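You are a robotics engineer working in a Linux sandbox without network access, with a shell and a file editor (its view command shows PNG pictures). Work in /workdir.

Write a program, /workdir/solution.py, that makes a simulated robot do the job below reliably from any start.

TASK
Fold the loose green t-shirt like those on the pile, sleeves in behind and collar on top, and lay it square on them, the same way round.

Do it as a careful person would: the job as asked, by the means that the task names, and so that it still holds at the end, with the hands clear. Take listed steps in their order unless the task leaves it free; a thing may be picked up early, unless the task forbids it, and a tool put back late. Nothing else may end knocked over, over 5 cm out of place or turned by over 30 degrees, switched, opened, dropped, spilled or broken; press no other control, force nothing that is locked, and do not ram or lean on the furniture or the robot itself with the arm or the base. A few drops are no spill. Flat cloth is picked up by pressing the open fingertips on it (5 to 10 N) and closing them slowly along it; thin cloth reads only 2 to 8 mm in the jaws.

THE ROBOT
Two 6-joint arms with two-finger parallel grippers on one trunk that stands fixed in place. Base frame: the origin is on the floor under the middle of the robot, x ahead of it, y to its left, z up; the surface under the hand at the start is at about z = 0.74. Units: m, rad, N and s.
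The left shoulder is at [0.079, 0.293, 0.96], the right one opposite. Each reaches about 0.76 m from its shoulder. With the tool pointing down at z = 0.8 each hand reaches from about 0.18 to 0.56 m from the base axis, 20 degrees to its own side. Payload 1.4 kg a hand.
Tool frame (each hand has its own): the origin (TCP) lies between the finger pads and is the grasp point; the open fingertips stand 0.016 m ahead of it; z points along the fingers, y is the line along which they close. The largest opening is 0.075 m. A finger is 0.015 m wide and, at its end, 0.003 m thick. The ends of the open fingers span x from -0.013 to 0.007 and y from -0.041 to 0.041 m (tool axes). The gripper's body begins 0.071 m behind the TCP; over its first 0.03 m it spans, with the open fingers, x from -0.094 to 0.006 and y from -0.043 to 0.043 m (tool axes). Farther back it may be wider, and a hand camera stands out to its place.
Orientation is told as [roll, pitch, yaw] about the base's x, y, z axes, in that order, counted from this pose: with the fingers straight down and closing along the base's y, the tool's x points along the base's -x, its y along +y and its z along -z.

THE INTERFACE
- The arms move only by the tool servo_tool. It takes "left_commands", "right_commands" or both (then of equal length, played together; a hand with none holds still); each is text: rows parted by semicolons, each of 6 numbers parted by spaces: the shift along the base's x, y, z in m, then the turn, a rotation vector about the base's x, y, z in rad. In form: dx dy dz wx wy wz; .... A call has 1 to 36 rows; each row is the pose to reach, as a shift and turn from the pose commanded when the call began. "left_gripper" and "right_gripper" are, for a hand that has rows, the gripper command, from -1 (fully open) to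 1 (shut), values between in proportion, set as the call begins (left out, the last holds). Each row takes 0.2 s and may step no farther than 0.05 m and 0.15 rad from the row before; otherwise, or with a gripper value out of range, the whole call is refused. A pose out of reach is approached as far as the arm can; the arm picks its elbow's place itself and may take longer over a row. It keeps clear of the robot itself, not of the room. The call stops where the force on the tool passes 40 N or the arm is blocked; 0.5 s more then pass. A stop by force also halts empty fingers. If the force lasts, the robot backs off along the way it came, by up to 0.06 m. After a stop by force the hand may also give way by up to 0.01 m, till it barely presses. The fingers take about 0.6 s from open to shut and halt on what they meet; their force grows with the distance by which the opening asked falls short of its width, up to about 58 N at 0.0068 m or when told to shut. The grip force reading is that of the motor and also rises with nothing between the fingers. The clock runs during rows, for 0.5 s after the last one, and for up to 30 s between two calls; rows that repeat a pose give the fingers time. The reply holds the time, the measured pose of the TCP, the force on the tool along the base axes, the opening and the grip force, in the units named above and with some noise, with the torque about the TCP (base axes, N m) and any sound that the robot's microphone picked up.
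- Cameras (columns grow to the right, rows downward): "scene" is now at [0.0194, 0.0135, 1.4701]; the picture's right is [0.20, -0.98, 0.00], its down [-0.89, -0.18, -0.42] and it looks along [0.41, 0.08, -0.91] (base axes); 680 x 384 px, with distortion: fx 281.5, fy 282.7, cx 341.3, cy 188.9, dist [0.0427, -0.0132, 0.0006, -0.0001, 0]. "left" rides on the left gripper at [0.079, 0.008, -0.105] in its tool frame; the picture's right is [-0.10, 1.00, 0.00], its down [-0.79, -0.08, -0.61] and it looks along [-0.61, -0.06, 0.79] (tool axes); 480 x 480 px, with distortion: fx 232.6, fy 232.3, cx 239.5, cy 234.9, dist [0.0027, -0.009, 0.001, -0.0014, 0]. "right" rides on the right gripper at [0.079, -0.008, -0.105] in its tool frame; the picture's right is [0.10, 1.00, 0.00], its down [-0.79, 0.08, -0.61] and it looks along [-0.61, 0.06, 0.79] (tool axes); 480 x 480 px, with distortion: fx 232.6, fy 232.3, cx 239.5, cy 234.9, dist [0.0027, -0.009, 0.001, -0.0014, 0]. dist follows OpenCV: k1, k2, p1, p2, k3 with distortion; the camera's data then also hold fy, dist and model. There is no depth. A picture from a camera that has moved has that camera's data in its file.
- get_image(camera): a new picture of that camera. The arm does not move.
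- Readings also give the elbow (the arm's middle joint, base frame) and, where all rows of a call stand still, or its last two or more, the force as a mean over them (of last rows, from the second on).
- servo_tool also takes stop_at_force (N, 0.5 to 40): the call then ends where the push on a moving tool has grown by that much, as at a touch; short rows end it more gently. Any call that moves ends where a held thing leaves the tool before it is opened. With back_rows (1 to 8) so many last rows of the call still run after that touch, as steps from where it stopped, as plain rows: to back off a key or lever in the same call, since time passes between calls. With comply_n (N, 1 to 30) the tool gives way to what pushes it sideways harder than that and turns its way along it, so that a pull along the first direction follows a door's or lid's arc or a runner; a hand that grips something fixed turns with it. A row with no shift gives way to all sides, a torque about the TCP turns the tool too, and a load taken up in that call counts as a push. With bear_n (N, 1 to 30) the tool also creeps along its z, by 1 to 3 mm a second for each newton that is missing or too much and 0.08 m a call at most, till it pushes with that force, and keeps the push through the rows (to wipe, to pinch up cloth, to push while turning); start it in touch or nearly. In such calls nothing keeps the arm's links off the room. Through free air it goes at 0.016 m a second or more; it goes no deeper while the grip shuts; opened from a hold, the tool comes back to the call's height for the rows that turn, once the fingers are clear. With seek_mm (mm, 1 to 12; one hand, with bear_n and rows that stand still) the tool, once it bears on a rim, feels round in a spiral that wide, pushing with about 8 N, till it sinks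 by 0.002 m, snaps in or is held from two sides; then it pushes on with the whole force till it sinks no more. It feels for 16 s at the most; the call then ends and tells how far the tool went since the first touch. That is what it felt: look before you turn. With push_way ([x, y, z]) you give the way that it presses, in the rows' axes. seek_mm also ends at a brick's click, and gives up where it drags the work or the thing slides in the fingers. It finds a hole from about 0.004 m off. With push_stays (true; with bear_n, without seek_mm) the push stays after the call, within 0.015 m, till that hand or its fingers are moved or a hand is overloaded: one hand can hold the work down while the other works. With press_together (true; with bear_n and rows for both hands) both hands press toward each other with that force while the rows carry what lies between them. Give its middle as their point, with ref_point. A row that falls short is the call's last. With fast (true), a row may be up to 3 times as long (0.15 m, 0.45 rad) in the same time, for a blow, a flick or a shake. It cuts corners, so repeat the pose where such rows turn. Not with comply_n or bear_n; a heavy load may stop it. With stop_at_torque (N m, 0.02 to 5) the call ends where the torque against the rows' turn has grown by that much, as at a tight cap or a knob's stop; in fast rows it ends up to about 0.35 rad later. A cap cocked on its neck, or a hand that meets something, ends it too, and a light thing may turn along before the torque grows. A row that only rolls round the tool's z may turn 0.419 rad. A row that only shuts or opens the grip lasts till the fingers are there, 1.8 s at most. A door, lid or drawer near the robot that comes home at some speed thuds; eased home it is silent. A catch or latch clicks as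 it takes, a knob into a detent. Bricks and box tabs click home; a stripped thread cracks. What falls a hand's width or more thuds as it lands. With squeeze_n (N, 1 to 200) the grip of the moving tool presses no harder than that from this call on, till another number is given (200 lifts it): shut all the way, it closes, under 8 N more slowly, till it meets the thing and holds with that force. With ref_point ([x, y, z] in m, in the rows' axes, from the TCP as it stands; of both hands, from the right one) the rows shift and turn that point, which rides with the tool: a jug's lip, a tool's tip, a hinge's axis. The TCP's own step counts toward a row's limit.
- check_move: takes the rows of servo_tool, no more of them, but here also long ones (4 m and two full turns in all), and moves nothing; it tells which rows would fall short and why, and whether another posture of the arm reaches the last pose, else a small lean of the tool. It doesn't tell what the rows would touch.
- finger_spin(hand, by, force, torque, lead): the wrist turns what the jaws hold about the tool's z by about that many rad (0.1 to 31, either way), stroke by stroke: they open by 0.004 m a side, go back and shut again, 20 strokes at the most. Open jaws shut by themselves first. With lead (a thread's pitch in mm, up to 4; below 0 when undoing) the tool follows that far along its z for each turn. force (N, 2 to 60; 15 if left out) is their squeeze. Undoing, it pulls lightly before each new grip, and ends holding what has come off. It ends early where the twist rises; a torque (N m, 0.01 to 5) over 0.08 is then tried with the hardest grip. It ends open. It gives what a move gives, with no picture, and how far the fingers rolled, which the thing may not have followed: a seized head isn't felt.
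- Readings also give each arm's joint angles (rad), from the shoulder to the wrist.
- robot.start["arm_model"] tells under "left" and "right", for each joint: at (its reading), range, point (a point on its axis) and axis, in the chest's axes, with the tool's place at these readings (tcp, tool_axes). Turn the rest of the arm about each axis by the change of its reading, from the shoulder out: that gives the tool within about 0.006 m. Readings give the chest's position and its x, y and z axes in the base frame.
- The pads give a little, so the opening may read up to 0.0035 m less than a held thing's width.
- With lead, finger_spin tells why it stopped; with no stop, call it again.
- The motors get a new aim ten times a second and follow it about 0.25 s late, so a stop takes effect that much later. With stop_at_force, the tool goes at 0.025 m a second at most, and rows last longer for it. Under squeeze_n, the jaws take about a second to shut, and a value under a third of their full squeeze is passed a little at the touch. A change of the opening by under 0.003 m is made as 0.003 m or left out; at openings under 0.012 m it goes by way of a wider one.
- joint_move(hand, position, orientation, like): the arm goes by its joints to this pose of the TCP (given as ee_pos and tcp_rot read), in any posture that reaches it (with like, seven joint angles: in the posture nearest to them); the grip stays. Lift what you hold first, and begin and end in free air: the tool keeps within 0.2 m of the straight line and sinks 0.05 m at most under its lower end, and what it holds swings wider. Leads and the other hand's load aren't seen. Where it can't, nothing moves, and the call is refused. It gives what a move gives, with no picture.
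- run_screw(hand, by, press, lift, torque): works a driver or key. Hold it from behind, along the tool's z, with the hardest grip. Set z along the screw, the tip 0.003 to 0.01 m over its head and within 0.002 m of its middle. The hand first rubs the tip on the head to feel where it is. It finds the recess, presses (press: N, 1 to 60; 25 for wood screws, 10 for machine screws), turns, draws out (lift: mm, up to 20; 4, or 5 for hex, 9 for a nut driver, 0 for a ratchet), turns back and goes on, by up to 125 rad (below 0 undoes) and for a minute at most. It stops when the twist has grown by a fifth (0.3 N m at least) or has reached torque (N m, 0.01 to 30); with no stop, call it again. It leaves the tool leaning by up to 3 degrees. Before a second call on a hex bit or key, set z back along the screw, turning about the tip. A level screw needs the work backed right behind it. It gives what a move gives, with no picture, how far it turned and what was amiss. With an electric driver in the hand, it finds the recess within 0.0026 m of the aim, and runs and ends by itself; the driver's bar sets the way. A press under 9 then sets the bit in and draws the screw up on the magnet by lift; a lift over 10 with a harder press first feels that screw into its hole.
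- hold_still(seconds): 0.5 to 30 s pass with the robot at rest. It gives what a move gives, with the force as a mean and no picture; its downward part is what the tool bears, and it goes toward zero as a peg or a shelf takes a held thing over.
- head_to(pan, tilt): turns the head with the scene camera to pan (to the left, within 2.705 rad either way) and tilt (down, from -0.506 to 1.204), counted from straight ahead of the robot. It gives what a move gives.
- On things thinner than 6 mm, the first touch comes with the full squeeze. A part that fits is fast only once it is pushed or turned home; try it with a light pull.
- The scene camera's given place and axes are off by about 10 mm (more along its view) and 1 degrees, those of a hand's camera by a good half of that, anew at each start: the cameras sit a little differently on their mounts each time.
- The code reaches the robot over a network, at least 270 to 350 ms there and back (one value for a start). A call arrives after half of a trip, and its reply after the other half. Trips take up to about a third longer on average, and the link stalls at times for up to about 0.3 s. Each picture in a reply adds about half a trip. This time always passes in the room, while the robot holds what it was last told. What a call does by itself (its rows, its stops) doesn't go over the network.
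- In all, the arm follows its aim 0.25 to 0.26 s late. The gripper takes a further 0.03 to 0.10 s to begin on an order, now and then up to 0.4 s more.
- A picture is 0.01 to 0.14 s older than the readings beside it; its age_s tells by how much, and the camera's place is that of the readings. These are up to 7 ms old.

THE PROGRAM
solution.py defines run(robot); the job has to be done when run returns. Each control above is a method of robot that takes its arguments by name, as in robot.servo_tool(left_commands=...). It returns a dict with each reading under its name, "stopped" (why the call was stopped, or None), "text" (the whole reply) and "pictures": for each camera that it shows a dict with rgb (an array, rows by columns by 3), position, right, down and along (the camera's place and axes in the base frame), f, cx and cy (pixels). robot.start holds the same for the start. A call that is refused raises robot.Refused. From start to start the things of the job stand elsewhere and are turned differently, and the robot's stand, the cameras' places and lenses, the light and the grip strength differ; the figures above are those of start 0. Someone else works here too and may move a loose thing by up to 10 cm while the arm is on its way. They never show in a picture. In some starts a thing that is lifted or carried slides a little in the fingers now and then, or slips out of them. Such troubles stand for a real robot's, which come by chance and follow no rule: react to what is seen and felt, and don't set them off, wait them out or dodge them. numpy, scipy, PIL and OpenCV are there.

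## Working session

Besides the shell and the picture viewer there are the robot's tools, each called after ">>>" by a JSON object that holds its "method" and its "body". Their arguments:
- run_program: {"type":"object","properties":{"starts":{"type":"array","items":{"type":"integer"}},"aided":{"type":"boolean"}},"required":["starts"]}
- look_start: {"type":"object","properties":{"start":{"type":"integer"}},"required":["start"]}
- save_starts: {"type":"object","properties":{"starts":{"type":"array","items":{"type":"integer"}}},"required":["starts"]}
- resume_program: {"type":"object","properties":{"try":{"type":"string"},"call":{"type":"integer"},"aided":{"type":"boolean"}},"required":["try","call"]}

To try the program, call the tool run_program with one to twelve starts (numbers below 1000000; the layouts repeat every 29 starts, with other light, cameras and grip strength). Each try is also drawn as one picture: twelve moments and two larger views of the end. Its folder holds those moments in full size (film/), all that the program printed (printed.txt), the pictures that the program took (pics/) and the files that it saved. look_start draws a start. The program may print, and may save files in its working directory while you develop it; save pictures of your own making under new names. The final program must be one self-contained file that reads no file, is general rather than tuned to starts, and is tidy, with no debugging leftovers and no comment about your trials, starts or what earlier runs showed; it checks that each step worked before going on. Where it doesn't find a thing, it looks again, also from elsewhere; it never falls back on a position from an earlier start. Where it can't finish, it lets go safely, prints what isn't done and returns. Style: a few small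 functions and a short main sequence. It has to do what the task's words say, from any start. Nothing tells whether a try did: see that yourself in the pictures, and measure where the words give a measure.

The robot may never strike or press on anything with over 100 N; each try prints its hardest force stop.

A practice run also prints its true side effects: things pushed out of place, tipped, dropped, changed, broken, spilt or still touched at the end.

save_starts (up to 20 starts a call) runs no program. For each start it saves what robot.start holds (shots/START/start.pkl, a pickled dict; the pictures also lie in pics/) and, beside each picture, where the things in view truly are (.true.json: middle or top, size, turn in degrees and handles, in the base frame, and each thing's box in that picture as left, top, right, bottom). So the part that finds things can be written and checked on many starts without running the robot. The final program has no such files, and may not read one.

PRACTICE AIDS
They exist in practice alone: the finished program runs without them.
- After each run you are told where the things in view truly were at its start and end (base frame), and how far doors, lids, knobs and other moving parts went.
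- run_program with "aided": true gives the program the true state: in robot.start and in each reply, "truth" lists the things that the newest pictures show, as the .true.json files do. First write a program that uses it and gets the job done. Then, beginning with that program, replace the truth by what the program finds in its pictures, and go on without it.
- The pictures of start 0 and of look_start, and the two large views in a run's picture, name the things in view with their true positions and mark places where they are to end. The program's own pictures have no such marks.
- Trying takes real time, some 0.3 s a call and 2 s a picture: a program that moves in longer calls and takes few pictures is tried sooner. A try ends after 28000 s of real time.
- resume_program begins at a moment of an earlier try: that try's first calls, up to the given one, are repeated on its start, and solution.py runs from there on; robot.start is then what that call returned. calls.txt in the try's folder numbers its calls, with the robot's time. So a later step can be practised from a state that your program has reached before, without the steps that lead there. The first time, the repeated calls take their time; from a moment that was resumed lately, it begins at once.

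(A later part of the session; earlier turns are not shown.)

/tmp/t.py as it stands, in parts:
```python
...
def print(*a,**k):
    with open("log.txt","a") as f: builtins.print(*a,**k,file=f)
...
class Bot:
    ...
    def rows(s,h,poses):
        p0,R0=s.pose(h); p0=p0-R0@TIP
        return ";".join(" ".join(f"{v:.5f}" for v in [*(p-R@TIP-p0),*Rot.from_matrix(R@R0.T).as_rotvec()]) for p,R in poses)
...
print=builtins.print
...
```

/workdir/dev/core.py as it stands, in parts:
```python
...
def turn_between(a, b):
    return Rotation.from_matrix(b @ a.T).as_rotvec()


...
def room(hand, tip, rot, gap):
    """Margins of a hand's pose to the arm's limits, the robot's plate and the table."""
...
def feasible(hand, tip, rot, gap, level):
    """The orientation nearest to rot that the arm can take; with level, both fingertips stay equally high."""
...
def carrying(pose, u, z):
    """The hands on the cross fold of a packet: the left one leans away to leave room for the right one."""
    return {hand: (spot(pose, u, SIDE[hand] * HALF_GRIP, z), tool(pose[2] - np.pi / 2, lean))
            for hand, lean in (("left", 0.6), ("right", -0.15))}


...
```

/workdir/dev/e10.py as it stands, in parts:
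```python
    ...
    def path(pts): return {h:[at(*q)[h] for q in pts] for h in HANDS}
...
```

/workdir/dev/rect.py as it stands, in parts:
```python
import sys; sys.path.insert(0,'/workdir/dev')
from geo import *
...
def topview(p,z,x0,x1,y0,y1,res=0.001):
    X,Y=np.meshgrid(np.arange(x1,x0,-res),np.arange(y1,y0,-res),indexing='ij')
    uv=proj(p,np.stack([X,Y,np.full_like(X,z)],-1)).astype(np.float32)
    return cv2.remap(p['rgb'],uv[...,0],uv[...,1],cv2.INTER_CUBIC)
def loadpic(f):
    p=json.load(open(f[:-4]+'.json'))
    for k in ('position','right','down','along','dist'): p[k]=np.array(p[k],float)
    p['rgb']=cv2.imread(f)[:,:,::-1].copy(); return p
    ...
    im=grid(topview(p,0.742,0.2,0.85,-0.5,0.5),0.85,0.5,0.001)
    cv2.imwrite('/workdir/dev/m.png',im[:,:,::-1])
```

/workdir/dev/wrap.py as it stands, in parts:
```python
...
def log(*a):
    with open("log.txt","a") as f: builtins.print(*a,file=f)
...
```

```bash
cd /workdir; cat > dev/seq.py <<'E'
"""seq.py run starts... : top views of the pictures taken in find / at the end, one row a start"""
import sys,glob,re; sys.path.insert(0,'/workdir/dev')
from rect import *
run=sys.argv[1]; rows=[]; res=0.003
for s in sys.argv[2:]:
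    d=f'/workdir/runs/{int(run):03d}_start{s}'
    L=[l for l in open(d+'/log.txt') if re.match(r'\d+ get_i',l)]
    F=sorted(f for f in glob.glob(d+'/pics/*_scene.png') if not f.endswith('000_scene.png'))
    sel=[f for l,f in zip(L,F) if 'survey' not in l and 'moved' not in l]
    sel=sel[:4]+sel[4:][-2:]
    ims=[]
    for f in sel:
        im=topview(loadpic(f),0.745,0.15,0.8,-0.55+0.0,0.45,res); im=(255*(im/255.)**0.8).astype(np.uint8)
        cv2.putText(im,s+' '+f.split('/')[-1][:3],(5,im.shape[0]-6),0,0.45,(255,0,0)); ims.append(im)
    while len(ims)<6: ims.append(ims[0]*0)
    rows.append(np.hstack(ims))
cv2.imwrite('/workdir/dev/m.png',np.vstack(rows)[:,:,::-1])
E
python3 dev/seq.py 18 2 7 0 19 5 12; for s in 5 2; do grep -v truth runs/018_start$s/log.txt | sed -n '/^11 /,$p' | cut -c1-230; done
```

```text
11 servo slide/hover t=18.5  | l n20 [0.688 0.378 0.775] e[0 1 0] w[0 0 0] F[2.8, 0.9, 0.5] gap 0.0028 | r n20 [0.311 0.059 0.778] e[ 1 -1  3] w[0 0 0] F[-1.2, -1.6, 1.5] gap 0.0012
12 get_i slide/hover/moved t=None 
   fit ['FLAT'] [0.5415 0.1719] -9.7 seen 0.8
13 servo slide/press t=21.4  | l n5 [0.693 0.377 0.747] e[5 1 7] w[ 0 -1  0] F[-3.0, 0.0, 3.9] gap 0.002 | r n5 [0.309 0.06  0.743] e[-1  0  3] w[0 0 0] F[1.0, -0.4, 10.6] gap 0.001
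14 servo slide/press t=22.8  | l n3 [0.695 0.377 0.746] e[ 2  0 -1] w[ 0 -1  0] F[-3.7, -0.7, 7.6] gap 0.002 | r n3 [0.309 0.06  0.744] e[0 0 0] w[0 0 0] F[2.4, 0.8, 9.0] gap 0.0012
15 servo slide t=29.4  | l n28 [0.257 0.259 0.743] e[ 6 -1 -3] w[-2 -3  1] F[1.4, 1.3, 11.3] gap 0.0018 | r n28 [ 0.607 -0.073  0.753] e[-2  4  9] w[2 0 0] F[-6.0, -1.7, 6.8] gap 0.0008
16 servo withdraw t=33.4  | l n14 [0.257 0.55  0.918] e[-12   0  -2] w[2 1 0] F[-0.2, -0.4, -0.2] gap 0.002 | r n14 [ 0.283 -0.333  0.891] e[ 3 -3 -9] w[-1  1  0] F[-0.7, 0.0, -1.2] gap 0.0012
17 get_i find t=None 
   fit ['FLAT'] [0.4571 0.1043] 80.0 seen 0.74
18 servo fold_side/hover t=37.1  | l n12 [0.382 0.309 0.777] e[-1  1  2] w[ 0  0 -1] F[-0.7, 1.1, 1.1] gap 0.0648 | r n12 [ 0.315 -0.091  0.777] e[-1  0  2] w[ 0  0 -1] F[0.4, 0.7, 2.1] gap 0.0648
19 get_i fold_side/hover/moved t=None 
   fit ['FLAT'] [0.4573 0.1043] 80.1 seen 0.69
20 servo fold_side/pinch/press t=39.5  | l n5 [0.385 0.308 0.742] e[1 0 2] w[0 0 0] F[-3.7, 1.8, 12.6] gap 0.0648 | r n5 [ 0.316 -0.092  0.74 ] e[ 0 -1  0] w[0 0 0] F[-0.6, -0.1, 0.4] gap 0.0648
21 servo fold_side/pinch/press t=40.9  | l n3 [0.385 0.308 0.743] e[0 0 0] w[0 0 0] F[0.3, 3.1, 10.5] gap 0.0648 | r n3 [ 0.316 -0.093  0.738] e[ 0  0 -3] w[0 0 0] F[-1.5, 0.2, 8.8] gap 0.0648
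22 servo fold_side/pinch t=46.8  | l n1 [0.387 0.305 0.743] e[ 2 -3  0] w[-1 -1  0] F[-1.8, 0.7, 9.5] gap 0.0066 | r n1 [ 0.318 -0.092  0.737] e[2 0 0] w[0 0 0] F[-0.8, 0.9, 8.9] gap 0.0
23 servo fold_side/pinch t=48.2  | r n3 [ 0.312 -0.091  0.768] e[-4  1 -7] w[1 1 0] F[0.9, 0.6, -1.6] gap 0.074
24 servo fold_side/pinch/press t=49.8  | r n4 [ 0.317 -0.092  0.743] e[1 0 3] w[0 0 0] F[-0.3, -0.6, 0.9] gap 0.074
25 servo fold_side/pinch/press t=51.2  | r n3 [ 0.317 -0.092  0.737] e[ 0  0 -6] w[0 0 0] F[-2.4, 0.7, 10.6] gap 0.0738
26 servo fold_side/pinch t=52.6  | r n1 [ 0.318 -0.092  0.737] e[1 0 0] w[0 0 0] F[-1.9, -0.1, 8.9] gap 0.0
27 servo fold_side/pinch t=54.0  | r n3 [ 0.315 -0.092  0.77 ] e[-1  0 -6] w[0 0 0] F[0.1, 0.9, -1.6] gap 0.074
28 servo fold_side/pinch/press t=55.7  | r n4 [ 0.317 -0.092  0.743] e[1 0 3] w[0 0 0] F[-0.8, -0.7, 0.8] gap 0.074
29 servo fold_side/pinch/press t=57.1  | r n3 [ 0.318 -0.092  0.738] e[ 0 -1 -5] w[0 0 0] F[-2.3, 0.2, 9.8] gap 0.074
30 servo fold_side/pinch t=58.5  | r n1 [ 0.319 -0.092  0.737] e[2 0 0] w[0 0 0] F[-1.0, 0.7, 8.7] gap 0.0
11 servo slide/hover t=19.2  | l n18 [0.533 0.411 0.777] e[-1 -2  2] w[0 0 1] F[-4.1, -1.8, 0.4] gap 0.0022 | r n18 [ 0.285 -0.011  0.773] e[ 0  1 -2] w[0 0 0] F[-1.8, -0.5, 1.4] gap 0.0022
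12 get_i slide/hover/moved t=None 
   fit ['FLAT'] [0.4659 0.1707] 10.1 seen 0.8
13 servo slide/press t=21.7  | l n5 [0.535 0.414 0.742] e[0 0 2] w[0 0 0] F[0.6, -1.0, 4.1] gap 0.0022 | r n5 [ 0.286 -0.01   0.743] e[0 2 3] w[0 0 0] F[1.0, 1.0, 6.7] gap 0.0022
14 servo slide/press t=23.1  | l n3 [0.535 0.414 0.741] e[ 0  0 -1] w[0 0 0] F[0.3, 0.0, 8.1] gap 0.0022 | r n3 [ 0.285 -0.01   0.742] e[ 0  0 -1] w[0 0 0] F[-1.1, -0.4, 10.5] gap 0.0022
15 servo slide t=28.5  | l n22 [0.266 0.273 0.738] e[15  1 -2] w[ 0 -3  0] F[2.0, 0.6, 5.5] gap 0.002 | r n22 [ 0.609 -0.062  0.75 ] e[0 4 8] w[2 0 0] F[-6.5, -2.1, 8.1] gap 0.002
16 servo withdraw t=32.2  | l n14 [0.255 0.552 0.92 ] e[-14   2   0] w[2 2 0] F[-1.3, -2.7, -0.8] gap 0.0022 | r n14 [ 0.281 -0.334  0.89 ] e[  1  -3 -10] w[-1  1  0] F[3.0, -0.3, 0.3] gap 0.0022
17 get_i find t=None 
   fit ['FLAT'] [0.4698 0.1198] 78.5 seen 0.77
18 servo fold_side/hover t=35.9  | l n11 [0.401 0.326 0.775] e[-1  1  0] w[ 0  0 -1] F[-1.2, 0.3, 0.7] gap 0.0643 | r n11 [ 0.32  -0.074  0.777] e[-4 -2  2] w[ 0 -1  0] F[-0.7, -0.7, 1.8] gap 0.0644
19 get_i fold_side/hover/moved t=None 
   fit ['FLAT'] [0.47   0.1197] 78.6 seen 0.73
20 servo fold_side/pinch/press t=38.4  | l n5 [0.403 0.323 0.741] e[ 1 -2  1] w[0 0 0] F[-0.9, 0.9, 5.5] gap 0.0644 | r n5 [ 0.325 -0.073  0.743] e[ 2 -1  3] w[-1  0  0] F[-1.1, 1.4, 8.7] gap 0.0643
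21 servo fold_side/pinch/press t=39.8  | l n3 [0.403 0.323 0.741] e[0 0 0] w[0 0 0] F[-2.0, 2.2, 9.1] gap 0.0644 | r n3 [ 0.325 -0.073  0.743] e[0 0 0] w[0 0 0] F[-1.1, 2.9, 9.1] gap 0.0643
22 servo fold_side/pinch t=45.7  | l n1 [0.399 0.32  0.739] e[-3 -2 -2] w[-1  1  0] F[-2.2, 1.2, 9.1] gap 0.0038 | r n1 [ 0.33  -0.074  0.742] e[ 5 -1 -1] w[ 0 -1  0] F[0.9, 0.2, 10.0] gap 0.0052
23 servo fold_side t=48.9  | l n12 [0.52  0.303 0.917] e[ 3  1 -2] w[ 0 -1  0] F[-2.4, 0.0, -0.2] gap 0.0036 | r n12 [ 0.438 -0.094  0.912] e[-1  2 -7] w[1 1 0] F[0.6, 1.1, 0.2] gap 0.005
24 servo fold_side t=53.0  | l n15 [0.373 0.331 0.753] e[ 1  0 -2] w[0 0 0] F[1.6, -1.1, -0.8] gap 0.0036 | r n15 [ 0.293 -0.065  0.757] e[-2  1  2] w[0 1 0] F[0.5, 0.3, 0.9] gap 0.005
25 servo fold_side t=54.2  | l n1 [0.373 0.332 0.753] e[0 0 0] w[0 0 0] F[0.0, 0.4, -0.2] gap 0.0266 | r n1 [ 0.292 -0.065  0.756] e[ 0  0 -1] w[0 0 0] F[-0.3, -1.0, -0.1] gap 0.0261
26 servo fold_side/withdraw t=57.4  | l n12 [0.273 0.551 0.92 ] e[3 1 0] w[0 0 0] F[0.6, 0.5, 0.5] gap 0.0266 | r n12 [ 0.277 -0.331  0.9  ] e[-3 -1  0] w[0 0 0] F[-1.3, 0.1, -1.3] gap 0.0261
27 get_i find t=None 
   fit ['HALF_DONE'] [0.4307 0.1437] 75.6 seen 0.88
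28 servo fold_side/hover t=61.8  | l n14 [0.578 0.298 0.778] e[-4 -2  3] w[0 0 0] F[2.5, -0.3, 0.4] gap 0.0646 | r n14 [ 0.481 -0.094  0.777] e[ 2 -2  2] w[0 0 0] F[0.7, 0.3, -0.3] gap 0.0652
29 get_i fold_side/hover/moved t=None 
   fit ['HALF_DONE'] [0.4306 0.1437] 75.6 seen 0.8
30 servo fold_side/pinch/press t=64.2  | l n5 [0.582 0.301 0.742] e[0 2 2] w[0 0 0] F[-4.8, -0.9, 5.2] gap 0.0646 | r n5 [ 0.48  -0.092  0.743] e[2 1 3] w[-1  0  0] F[1.6, 2.2, 6.0] gap 0.0652
31 servo fold_side/pinch/press t=65.7  | l n3 [0.581 0.301 0.742] e[ 0  0 -1] w[0 0 0] F[-3.6, 0.2, 8.6] gap 0.0646 | r n3 [ 0.48  -0.093  0.743] e[ 0 -1  0] w[0 0 0] F[-2.5, -1.4, 6.2] gap 0.0652
32 servo fold_side/pinch t=71.6  | l n1 [0.58 0.3  0.74] e[-1  0 -2] w[0 0 0] F[-4.1, -0.3, 9.8] gap 0.004 | r n1 [ 0.482 -0.093  0.742] e[ 2 -1 -1] w[ 0 -1  0] F[2.4, 0.9, 9.5] gap 0.0038
33 servo fold_side t=75.0  | l n13 [0.432 0.338 0.911] e[ 3  0 -8] w[ 0 -1  0] F[2.3, -0.4, 0.2] gap 0.004 | r n13 [ 0.325 -0.05   0.912] e[ 0  3 -7] w[1 1 0] F[2.4, 1.7, -0.9] gap 0.0038
34 servo fold_side t=78.9  | l n15 [0.57  0.301 0.759] e[-2  0  4] w[ 0  0 -1] F[-6.4, -0.2, -0.2] gap 0.004 | r n15 [ 0.468 -0.089  0.758] e[-1  1  3] w[1 0 0] F[-1.2, 0.4, 0.5] gap 0.0038
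35 servo fold_side t=84.8  | l n1 [0.572 0.302 0.759] e[1 0 0] w[0 0 0] F[-1.7, -0.2, 1.1] gap 0.0268 | r n1 [ 0.465 -0.091  0.755] e[-2 -2 -3] w[0 1 0] F[2.1, 1.9, -0.6] gap 0.0266
36 servo fold_side/withdraw t=88.4  | l n14 [0.269 0.551 0.916] e[-1  1 -5] w[0 0 1] F[1.0, 0.9, 0.2] gap 0.0268 | r n14 [ 0.282 -0.33   0.9  ] e[2 0 0] w[0 0 0] F[2.4, 0.8, -0.9] gap 0.0266
37 get_i find t=None 
   fit ['STRIP'] [0.4402 0.1257] 77.0 seen 0.78
38 servo slide/hover t=92.7  | l n13 [0.421 0.261 0.779] e[ 0 -3  4] w[0 0 0] F[-0.9, -1.3, 0.1] gap 0.0016 | r n13 [ 0.459 -0.012  0.774] e[-1  0 -1] w[0 0 0] F[-3.7, -3.6, 0.5] gap 0.0014
39 get_i slide/hover/moved t=None 
   fit ['STRIP'] [0.4429 0.1434] 76.8 seen 0.76
40 servo slide/hover/withdraw t=96.8  | l n13 [0.272 0.553 0.918] e[ 2  3 -2] w[0 0 0] F[-2.2, -2.1, -0.5] gap 0.0016 | r n13 [ 0.28  -0.329  0.898] e[ 0  1 -2] w[0 0 0] F[1.4, 0.2, 0.1] gap 0.0014
41 get_i slide/hover/find t=None 
   fit ['STRIP'] [0.4403 0.1255] 77.0 seen 0.78
42 servo slide/hover t=100.8  | l n13 [0.42  0.263 0.775] e[-1  0  0] w[0 0 0] F[-0.1, 0.3, 1.2] gap 0.0016 | r n13 [ 0.458 -0.012  0.78 ] e[-2  0  5] w[0 0 0] F[-4.2, -2.8, 0.2] gap 0.0014
43 get_i slide/hover/moved t=None 
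   fit ['STRIP'] [0.4429 0.1436] 76.8 seen 0.77
44 servo slide/hover/withdraw t=104.9  | l n13 [0.268 0.55  0.92 ] e[-2  0  0] w[0 0 1] F[-0.6, -0.3, 0.0] gap 0.0016 | r n13 [ 0.282 -0.333  0.896] e[ 2 -3 -4] w[0 0 0] F[2.7, 0.6, -0.1] gap 0.0014
45 get_i slide/hover/find t=None 
   fit ['STRIP'] [0.4401 0.1251] 77.0 seen 0.78
46 servo slide/hover t=109.1  | l n13 [0.422 0.261 0.776] e[ 2 -2  1] w[0 0 0] F[0.6, 0.6, 0.8] gap 0.0016 | r n13 [ 0.461 -0.012  0.776] e[1 0 1] w[0 0 0] F[3.9, 3.6, -0.4] gap 0.0014
47 get_i slide/hover/moved t=None 
   fit ['STRIP'] [0.4429 0.1434] 76.8 seen 0.77
48 servo slide/hover/withdraw t=113.2  | l n13 [0.271 0.55  0.921] e[1 0 1] w[0 0 0] F[0.5, 0.5, 0.3] gap 0.0016 | r n13 [ 0.28  -0.332  0.904] e[ 0 -2  4] w[0 0 0] F[2.3, -0.7, 0.1] gap 0.0014
49 get_i slide/hover/find t=None 
   fit ['STRIP'] [0.4401 0.1249] 77.0 seen 0.79
```

View /workdir/dev/m.png

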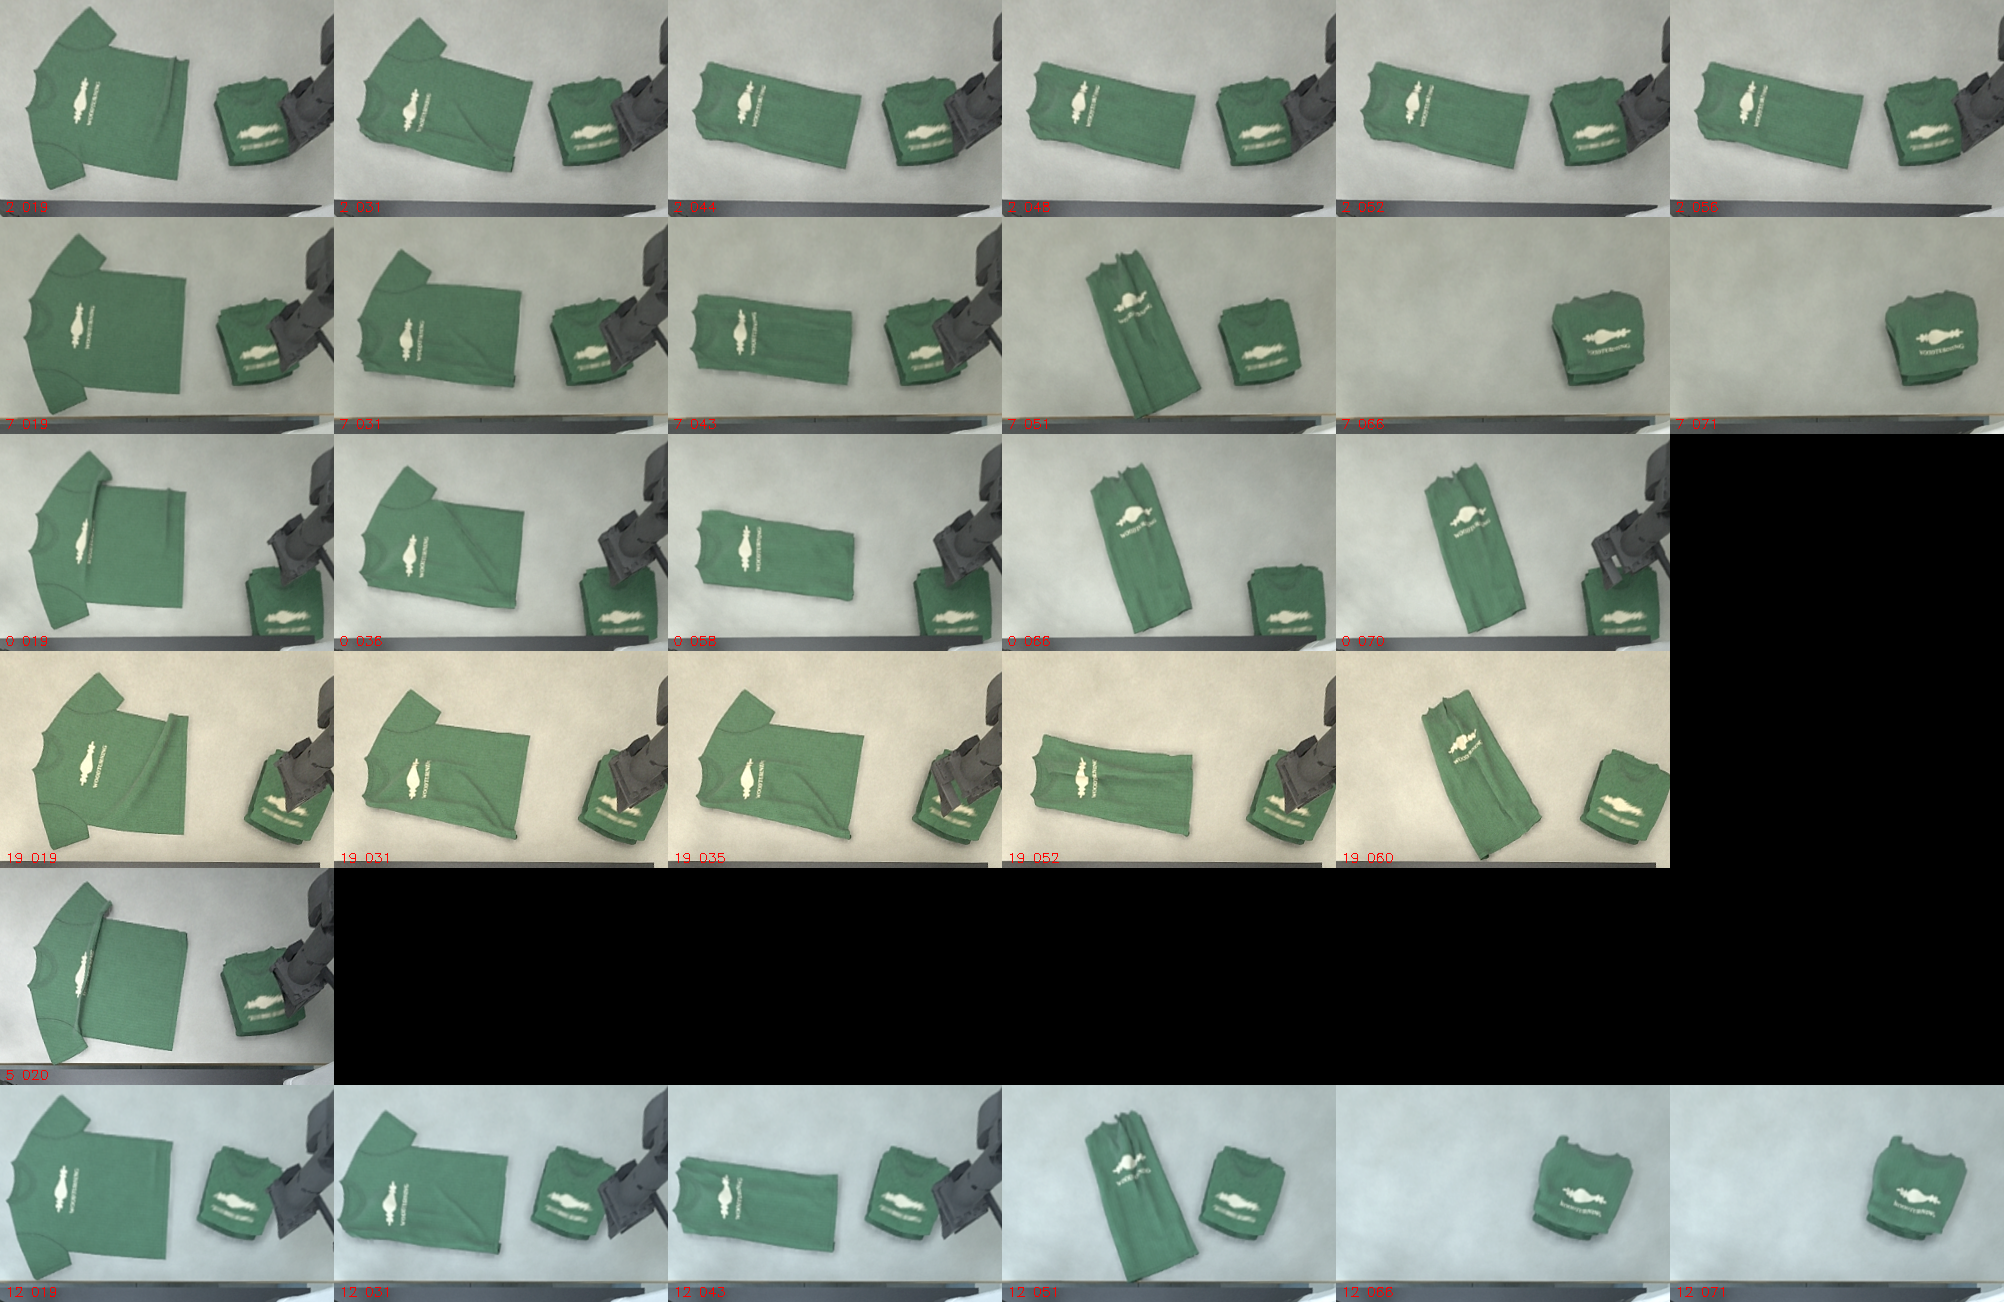

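```bash
cd /workdir; for s in 0 19; do grep -v truth runs/018_start$s/log.txt | grep -A30 "fold_onto_pile" | cut -c1-230; echo; done;  grep -v truth runs/018_start0/log.txt | grep  "pinch t" | cut -c1-230;  grep -h -E "slide t|pinch t" runs/018_start{7,12,19}/log.txt | cut -c1-230
```

```text
57 servo fold_onto_pile/hover t=121.3  | l n21 [0.444 0.1   0.776] e[0 0 1] w[1 0 1] F[-0.1, -0.4, 1.2] gap 0.0651 | r n21 [ 0.482 -0.059  0.776] e[-2  1  1] w[0 0 1] F[0.1, 0.0, 0.5] gap 0.0651
58 get_i fold_onto_pile/hover/moved t=None 
   fit ['STRIP'] [0.4671 0.0327] 19.9 seen 0.62
59 servo fold_onto_pile/hover/withdraw t=127.1  | l n22 [0.272 0.551 0.919] e[ 2  1 -1] w[ 0 -1 -1] F[-2.1, -2.7, -0.5] gap 0.0651 | r n22 [ 0.283 -0.328  0.898] e[ 3  2 -2] w[ 0  0 -1] F[1.9, 0.2, 0.6] gap 0.0651
60 get_i fold_onto_pile/hover/find t=None 
   fit ['STRIP'] [0.4678 0.0318] 19.8 seen 0.62
61 servo fold_onto_pile/hover t=132.5  | l n20 [0.44  0.108 0.775] e[ 0 -1  0] w[1 0 1] F[-1.9, 0.1, 2.4] gap 0.0651 | r n20 [ 0.494 -0.049  0.778] e[-1 -3  3] w[0 0 1] F[-0.5, -0.5, 1.5] gap 0.0651
62 get_i fold_onto_pile/hover/moved t=None 
   fit ['STRIP'] [0.467  0.0332] 20.2 seen 0.61
63 servo fold_onto_pile/pinch/press t=134.9  | l n5 [0.44  0.106 0.745] e[ 0 -3  3] w[-1  0  0] F[-1.4, 1.3, 8.1] gap 0.0651 | r n5 [ 0.495 -0.044  0.745] e[0 1 3] w[0 0 0] F[-1.5, -1.9, 5.1] gap 0.0651
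64 servo fold_onto_pile/pinch/press t=136.4  | l n3 [0.44  0.105 0.745] e[ 0 -1 -1] w[0 0 0] F[-2.9, 2.4, 9.0] gap 0.0651 | r n3 [ 0.495 -0.044  0.744] e[ 0  0 -1] w[0 0 0] F[2.8, -1.8, 9.9] gap 0.0648
65 servo fold_onto_pile/pinch t=139.3  | l n1 [0.443 0.101 0.745] e[ 3 -4 -1] w[-1 -1  0] F[-0.8, 1.0, 10.5] gap 0.0048 | r n1 [ 0.494 -0.04   0.742] e[-1  4 -2] w[1 1 0] F[-2.4, -1.4, 8.5] gap 0.0041
66 servo fold_onto_pile/pinch t=140.7  | l n3 [0.435 0.115 0.767] e[-5  6 -9] w[2 1 0] F[0.3, 0.6, -2.5] gap 0.0744 | r n3 [ 0.497 -0.048  0.767] e[  1  -2 -10] w[-1 -1  0] F[-1.1, -0.6, -1.2] gap 0.0747
67 servo fold_onto_pile/pinch/press t=142.3  | l n4 [0.442 0.11  0.745] e[2 1 3] w[1 0 0] F[0.5, 0.6, 3.2] gap 0.0744 | r n4 [ 0.496 -0.048  0.746] e[ 1 -2  4] w[-1  0  0] F[-2.8, -1.3, 0.9] gap 0.0747
68 servo fold_onto_pile/pinch/press t=143.8  | l n3 [0.443 0.107 0.744] e[ 0 -2 -2] w[-1  0  0] F[-1.6, 2.4, 9.5] gap 0.0744 | r n3 [ 0.495 -0.046  0.744] e[-1  1 -2] w[1 0 0] F[3.3, -0.7, 11.0] gap 0.0747
69 servo fold_onto_pile/pinch t=149.7  | l n1 [0.443 0.101 0.743] e[ 0 -6 -1] w[-2  0  0] F[-1.0, 0.6, 10.0] gap 0.0041 | r n1 [ 0.494 -0.043  0.741] e[-1  3 -3] w[1 0 0] F[-2.6, -1.6, 9.7] gap 0.007
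70 servo fold_onto_pile/pinch t=151.1  | l n3 [0.437 0.117 0.769] e[-3  7 -8] w[2 0 0] F[0.8, -0.7, -1.2] gap 0.0747
71 servo fold_onto_pile/pinch/press t=152.8  | l n4 [0.441 0.111 0.744] e[1 2 2] w[1 0 0] F[-1.7, 0.3, 1.6] gap 0.0747
72 servo fold_onto_pile/pinch/press t=154.2  | l n3 [0.442 0.106 0.742] e[ 1 -5 -2] w[-2  0  0] F[-2.6, 1.1, 8.2] gap 0.0747
73 servo fold_onto_pile/pinch t=156.9  | l n1 [0.441 0.105 0.742] e[-1 -1 -1] w[0 0 0] F[-3.6, 2.9, 8.7] gap 0.0019

53 servo fold_onto_pile/hover t=120.4  | l n19 [0.421 0.116 0.778] e[0 4 3] w[0 0 1] F[-2.1, -0.3, 1.5] gap 0.065 | r n19 [ 0.498 -0.032  0.777] e[1 1 2] w[0 1 0] F[-1.5, 0.3, 0.9] gap 0.0651
54 get_i fold_onto_pile/hover/moved t=None 
   fit ['STRIP'] [0.4598 0.0416] 29.1 seen 0.59
55 servo fold_onto_pile/pinch/press t=122.9 stopped in row 5 (left hand): the force on the tool passed its limit at 40 N (the readings are from after the stop); the commanded pose is now the measured one | l n5 [0.42  0.113 0.756]
      >> stops so far: 1, the hardest at 40 N
      >> stopped in row 5 (left hand): the force on the tool passed its limit at 40 N (the readings are from after the stop); the commanded pose is now the measured one

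22 servo fold_side/pinch t=41.0  | l n1 [0.399 0.304 0.739] e[ 0 -3  0] w[-1  0  0] F[1.9, 1.5, 9.0] gap 0.0048 | r n1 [ 0.335 -0.096  0.741] e[-2 -3 -2] w[-1  1  0] F[-1.6, 0.8, 11.1] gap 0.003
23 servo fold_side/pinch t=42.4  | r n3 [ 0.339 -0.089  0.77 ] e[ 2  4 -5] w[ 1 -1  0] F[1.2, 1.0, -1.8] gap 0.0744
26 servo fold_side/pinch t=51.4  | r n1 [ 0.336 -0.095  0.741] e[-2 -1 -2] w[-1  0  0] F[-1.0, 1.4, 10.6] gap 0.0056
36 servo fold_side/pinch t=73.2  | l n1 [0.554 0.296 0.739] e[-3 -2  0] w[-1  1  0] F[-4.2, 0.2, 7.9] gap 0.0041 | r n1 [ 0.49  -0.105  0.74 ] e[ 0 -3 -2] w[-1  0  0] F[-1.9, -1.3, 7.7] gap 0.0033
37 servo fold_side/pinch t=74.6  | r n3 [ 0.492 -0.101  0.765] e[  0   0 -10] w[0 0 0] F[1.5, 0.5, -1.0] gap 0.0744
40 servo fold_side/pinch t=79.6  | r n1 [ 0.492 -0.101  0.74 ] e[ 0 -1 -3] w[-1  0  0] F[0.5, 0.8, 10.2] gap 0.003
41 servo fold_side/pinch t=81.1  | r n3 [ 0.493 -0.101  0.767] e[ 1  0 -8] w[1 0 0] F[2.3, 1.0, -1.0] gap 0.0747
44 servo fold_side/pinch t=86.8  | r n1 [ 0.49  -0.102  0.74 ] e[-1 -2 -2] w[-1  0  0] F[-3.3, -1.7, 6.4] gap 0.0041
65 servo fold_onto_pile/pinch t=139.3  | l n1 [0.443 0.101 0.745] e[ 3 -4 -1] w[-1 -1  0] F[-0.8, 1.0, 10.5] gap 0.0048 | r n1 [ 0.494 -0.04   0.742] e[-1  4 -2] w[1 1 0] F[-2.4, -1.4, 8.5] gap 0.0041
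66 servo fold_onto_pile/pinch t=140.7  | l n3 [0.435 0.115 0.767] e[-5  6 -9] w[2 1 0] F[0.3, 0.6, -2.5] gap 0.0744 | r n3 [ 0.497 -0.048  0.767] e[  1  -2 -10] w[-1 -1  0] F[-1.1, -0.6, -1.2] gap 0.0747
69 servo fold_onto_pile/pinch t=149.7  | l n1 [0.443 0.101 0.743] e[ 0 -6 -1] w[-2  0  0] F[-1.0, 0.6, 10.0] gap 0.0041 | r n1 [ 0.494 -0.043  0.741] e[-1  3 -3] w[1 0 0] F[-2.6, -1.6, 9.7] gap 0.007
70 servo fold_onto_pile/pinch t=151.1  | l n3 [0.437 0.117 0.769] e[-3  7 -8] w[2 0 0] F[0.8, -0.7, -1.2] gap 0.0747
73 servo fold_onto_pile/pinch t=156.9  | l n1 [0.441 0.105 0.742] e[-1 -1 -1] w[0 0 0] F[-3.6, 2.9, 8.7] gap 0.0019
15 servo slide t=28.2  | l n24 [0.267 0.258 0.741] e[15 -2 -6] w[-1 -3  0] F[3.3, 2.8, 11.3] gap 0.0018 | r n24 [ 0.612 -0.075  0.745] e[3 2 3] w[ 1 -1  0] F[2.3, 0.0, 7.9] gap 0.0013
22 servo fold_side/pinch t=45.4  | l n1 [0.4   0.313 0.741] e[ 5 -3 -1] w[-1 -1  0] F[1.6, 1.0, 8.5] gap 0.0058 | r n1 [ 0.337 -0.086  0.741] e[-3 -3 -1] w[-1  0  0] F[-1.1, 1.2, 9.1] gap 0.0041
32 servo fold_side/pinch t=71.3  | l n1 [0.565 0.303 0.741] e[ 5 -3 -1] w[-1 -1  0] F[2.1, 0.4, 10.4] gap 0.0058 | r n1 [ 0.5   -0.096  0.741] e[-4 -2 -1] w[-1  1  0] F[1.3, 1.6, 9.2] gap 0.005
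42 servo slide t=96.1  | l n17 [0.575 0.094 0.749] e[-2  8  7] w[2 0 1] F[-4.5, 2.6, 8.0] gap 0.002 | r n17 [ 0.358 -0.056  0.743] e[15  8  0] w[ 3 -3  0] F[3.8, -1.0, 10.0] gap 0.0014
49 servo fold_onto_pile/pinch t=115.6  | l n1 [0.442 0.094 0.75 ] e[-1 -4 -1] w[-1  0  0] F[-0.5, 0.7, 10.1] gap 0.0063 | r n1 [ 0.496 -0.04   0.745] e[0 4 0] w[2 0 0] F[-2.8, -2.7, 9.0] gap 0.0067
15 servo slide t=27.4  | l n22 [0.265 0.292 0.741] e[14  1 -1] w[ 0 -3  0] F[2.0, 3.4, 10.5] gap 0.0012 | r n22 [ 0.612 -0.043  0.744] e[3 4 2] w[ 2 -1  0] F[2.5, -1.1, 7.8] gap 0.0014
22 servo fold_side/pinch t=44.7  | l n1 [0.39  0.348 0.74 ] e[ 2 -2 -1] w[-1  0  0] F[-0.7, 1.0, 10.6] gap 0.0057 | r n1 [ 0.335 -0.052  0.741] e[-4 -1 -1] w[0 1 0] F[-1.8, 0.6, 9.1] gap 0.0051
32 servo fold_side/pinch t=70.1  | l n1 [0.556 0.34  0.741] e[ 3 -3 -1] w[-1 -1  0] F[-1.8, 0.1, 9.5] gap 0.0044 | r n1 [ 0.496 -0.06   0.74 ] e[-3 -1 -1] w[-1  1  0] F[-3.8, -1.2, 9.7] gap 0.0046
42 servo slide t=95.2  | l n18 [0.578 0.095 0.746] e[ 0 10  5] w[2 0 1] F[-4.4, 3.2, 7.5] gap 0.0018 | r n18 [ 0.358 -0.049  0.742] e[15 15 -1] w[ 4 -3  0] F[3.6, 2.5, 9.7] gap 0.0009
49 servo fold_onto_pile/pinch t=114.7  | l n1 [0.448 0.098 0.749] e[ 4 -2  0] w[ 0 -1  0] F[-2.6, 1.5, 9.7] gap 0.0075 | r n1 [ 0.502 -0.04   0.744] e[-2  3 -1] w[1 0 0] F[-0.6, -0.7, 9.5] gap 0.0069
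15 servo slide t=26.8  | l n23 [0.264 0.257 0.743] e[13 -4  2] w[-2 -2  0] F[1.9, 2.7, 11.0] gap 0.0011 | r n23 [ 0.608 -0.075  0.744] e[-1  2  0] w[1 0 0] F[-5.0, -2.2, 6.0] gap 0.0021
22 servo fold_side/pinch t=43.5  | l n1 [0.403 0.303 0.74 ] e[ 2 -2 -2] w[-1  0  0] F[2.5, 1.7, 10.4] gap 0.0034 | r n1 [ 0.31  -0.091  0.742] e[ 3 -2  0] w[-1 -1  1] F[0.0, 1.4, 9.3] gap 0.004
36 servo fold_side/pinch t=76.8  | l n1 [0.562 0.299 0.741] e[ 5 -1 -2] w[-1 -1  0] F[-3.6, 0.3, 7.8] gap 0.0027 | r n1 [ 0.481 -0.098  0.741] e[ 0 -2  0] w[-1  0  0] F[-3.0, -1.2, 9.6] gap 0.006
37 servo fold_side/pinch t=78.2  | l n3 [0.555 0.302 0.769] e[-2  0 -6] w[0 1 0] F[-4.7, -0.6, 1.2] gap 0.0742
40 servo fold_side/pinch t=87.0  | l n1 [0.562 0.3   0.741] e[ 5 -2 -3] w[-1 -1  0] F[2.5, 0.6, 9.6] gap 0.0036
50 servo slide t=110.8  | l n17 [0.567 0.097 0.751] e[-10  11  10] w[3 2 1] F[-5.6, 3.6, 11.5] gap 0.0011 | r n17 [ 0.357 -0.055  0.742] e[14  9 -2] w[ 2 -3  0] F[4.2, -0.5, 10.8] gap 0.0011
```

```bash
cd /workdir; python3 - <<'E'
import sys; sys.path.insert(0,'/workdir/dev')
from core import *
for pose in ([0.4598,0.0416,np.radians(29.1)],[0.467,0.033,np.radians(20)]):
  for h,(p,R) in carrying(np.array(pose),0,0.742).items():
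    R2=feasible(h,p,R,0.064,True); print(h,p,np.degrees(turn_between(R,R2)).round(),R2[:,2].round(2),R2[:,1].round(2),room(h,p,R2,0.064).round(3))
E
ls runs/018_start19/film; tail -3 runs/018_start19/calls.txt | cut -c1-600
```

```text
left [0.4199205  0.11324932 0.742     ] [0. 0. 0.] [ 0.27 -0.49 -0.83] [0.87 0.49 0.  ] [0.02  0.211 0.14  0.137 0.278 0.222 0.286 0.167 0.301 0.226 0.194 0.176
 0.044 0.044 0.099 0.099 0.029 0.029]
right [ 0.4996795  -0.03004932  0.742     ] [-1. -0. -1.] [-0.06  0.12 -0.99] [0.88 0.47 0.  ] [-0.     0.011  0.034  0.047  0.358  0.301  0.395  0.275  0.417  0.341
  0.309  0.291  0.021  0.021  0.011  0.011  0.068  0.068]
left [0.43895435 0.11005479 0.742     ] [0. 0. 0.] [ 0.19 -0.53 -0.83] [0.94 0.34 0.  ] [0.017 0.179 0.138 0.119 0.299 0.239 0.316 0.189 0.319 0.238 0.233 0.214
 0.044 0.044 0.099 0.099 0.029 0.029]
right [ 0.49504565 -0.04405479  0.742     ] [0. 0. 0.] [-0.05  0.14 -0.99] [0.94 0.34 0.  ] [0.002 0.032 0.049 0.036 0.355 0.295 0.393 0.265 0.402 0.321 0.314 0.295
 0.021 0.021 0.009 0.009 0.068 0.068]
00_0s.png
01_5s.png
02_12s.png
03_18s.png
04_31s.png
05_44s.png
06_60s.png
07_68s.png
08_87s.png
09_99s.png
10_116s.png
11_123s.png
53 120.4 s servo_tool
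54 120.7 s get_image
55 122.9 s servo_tool
```

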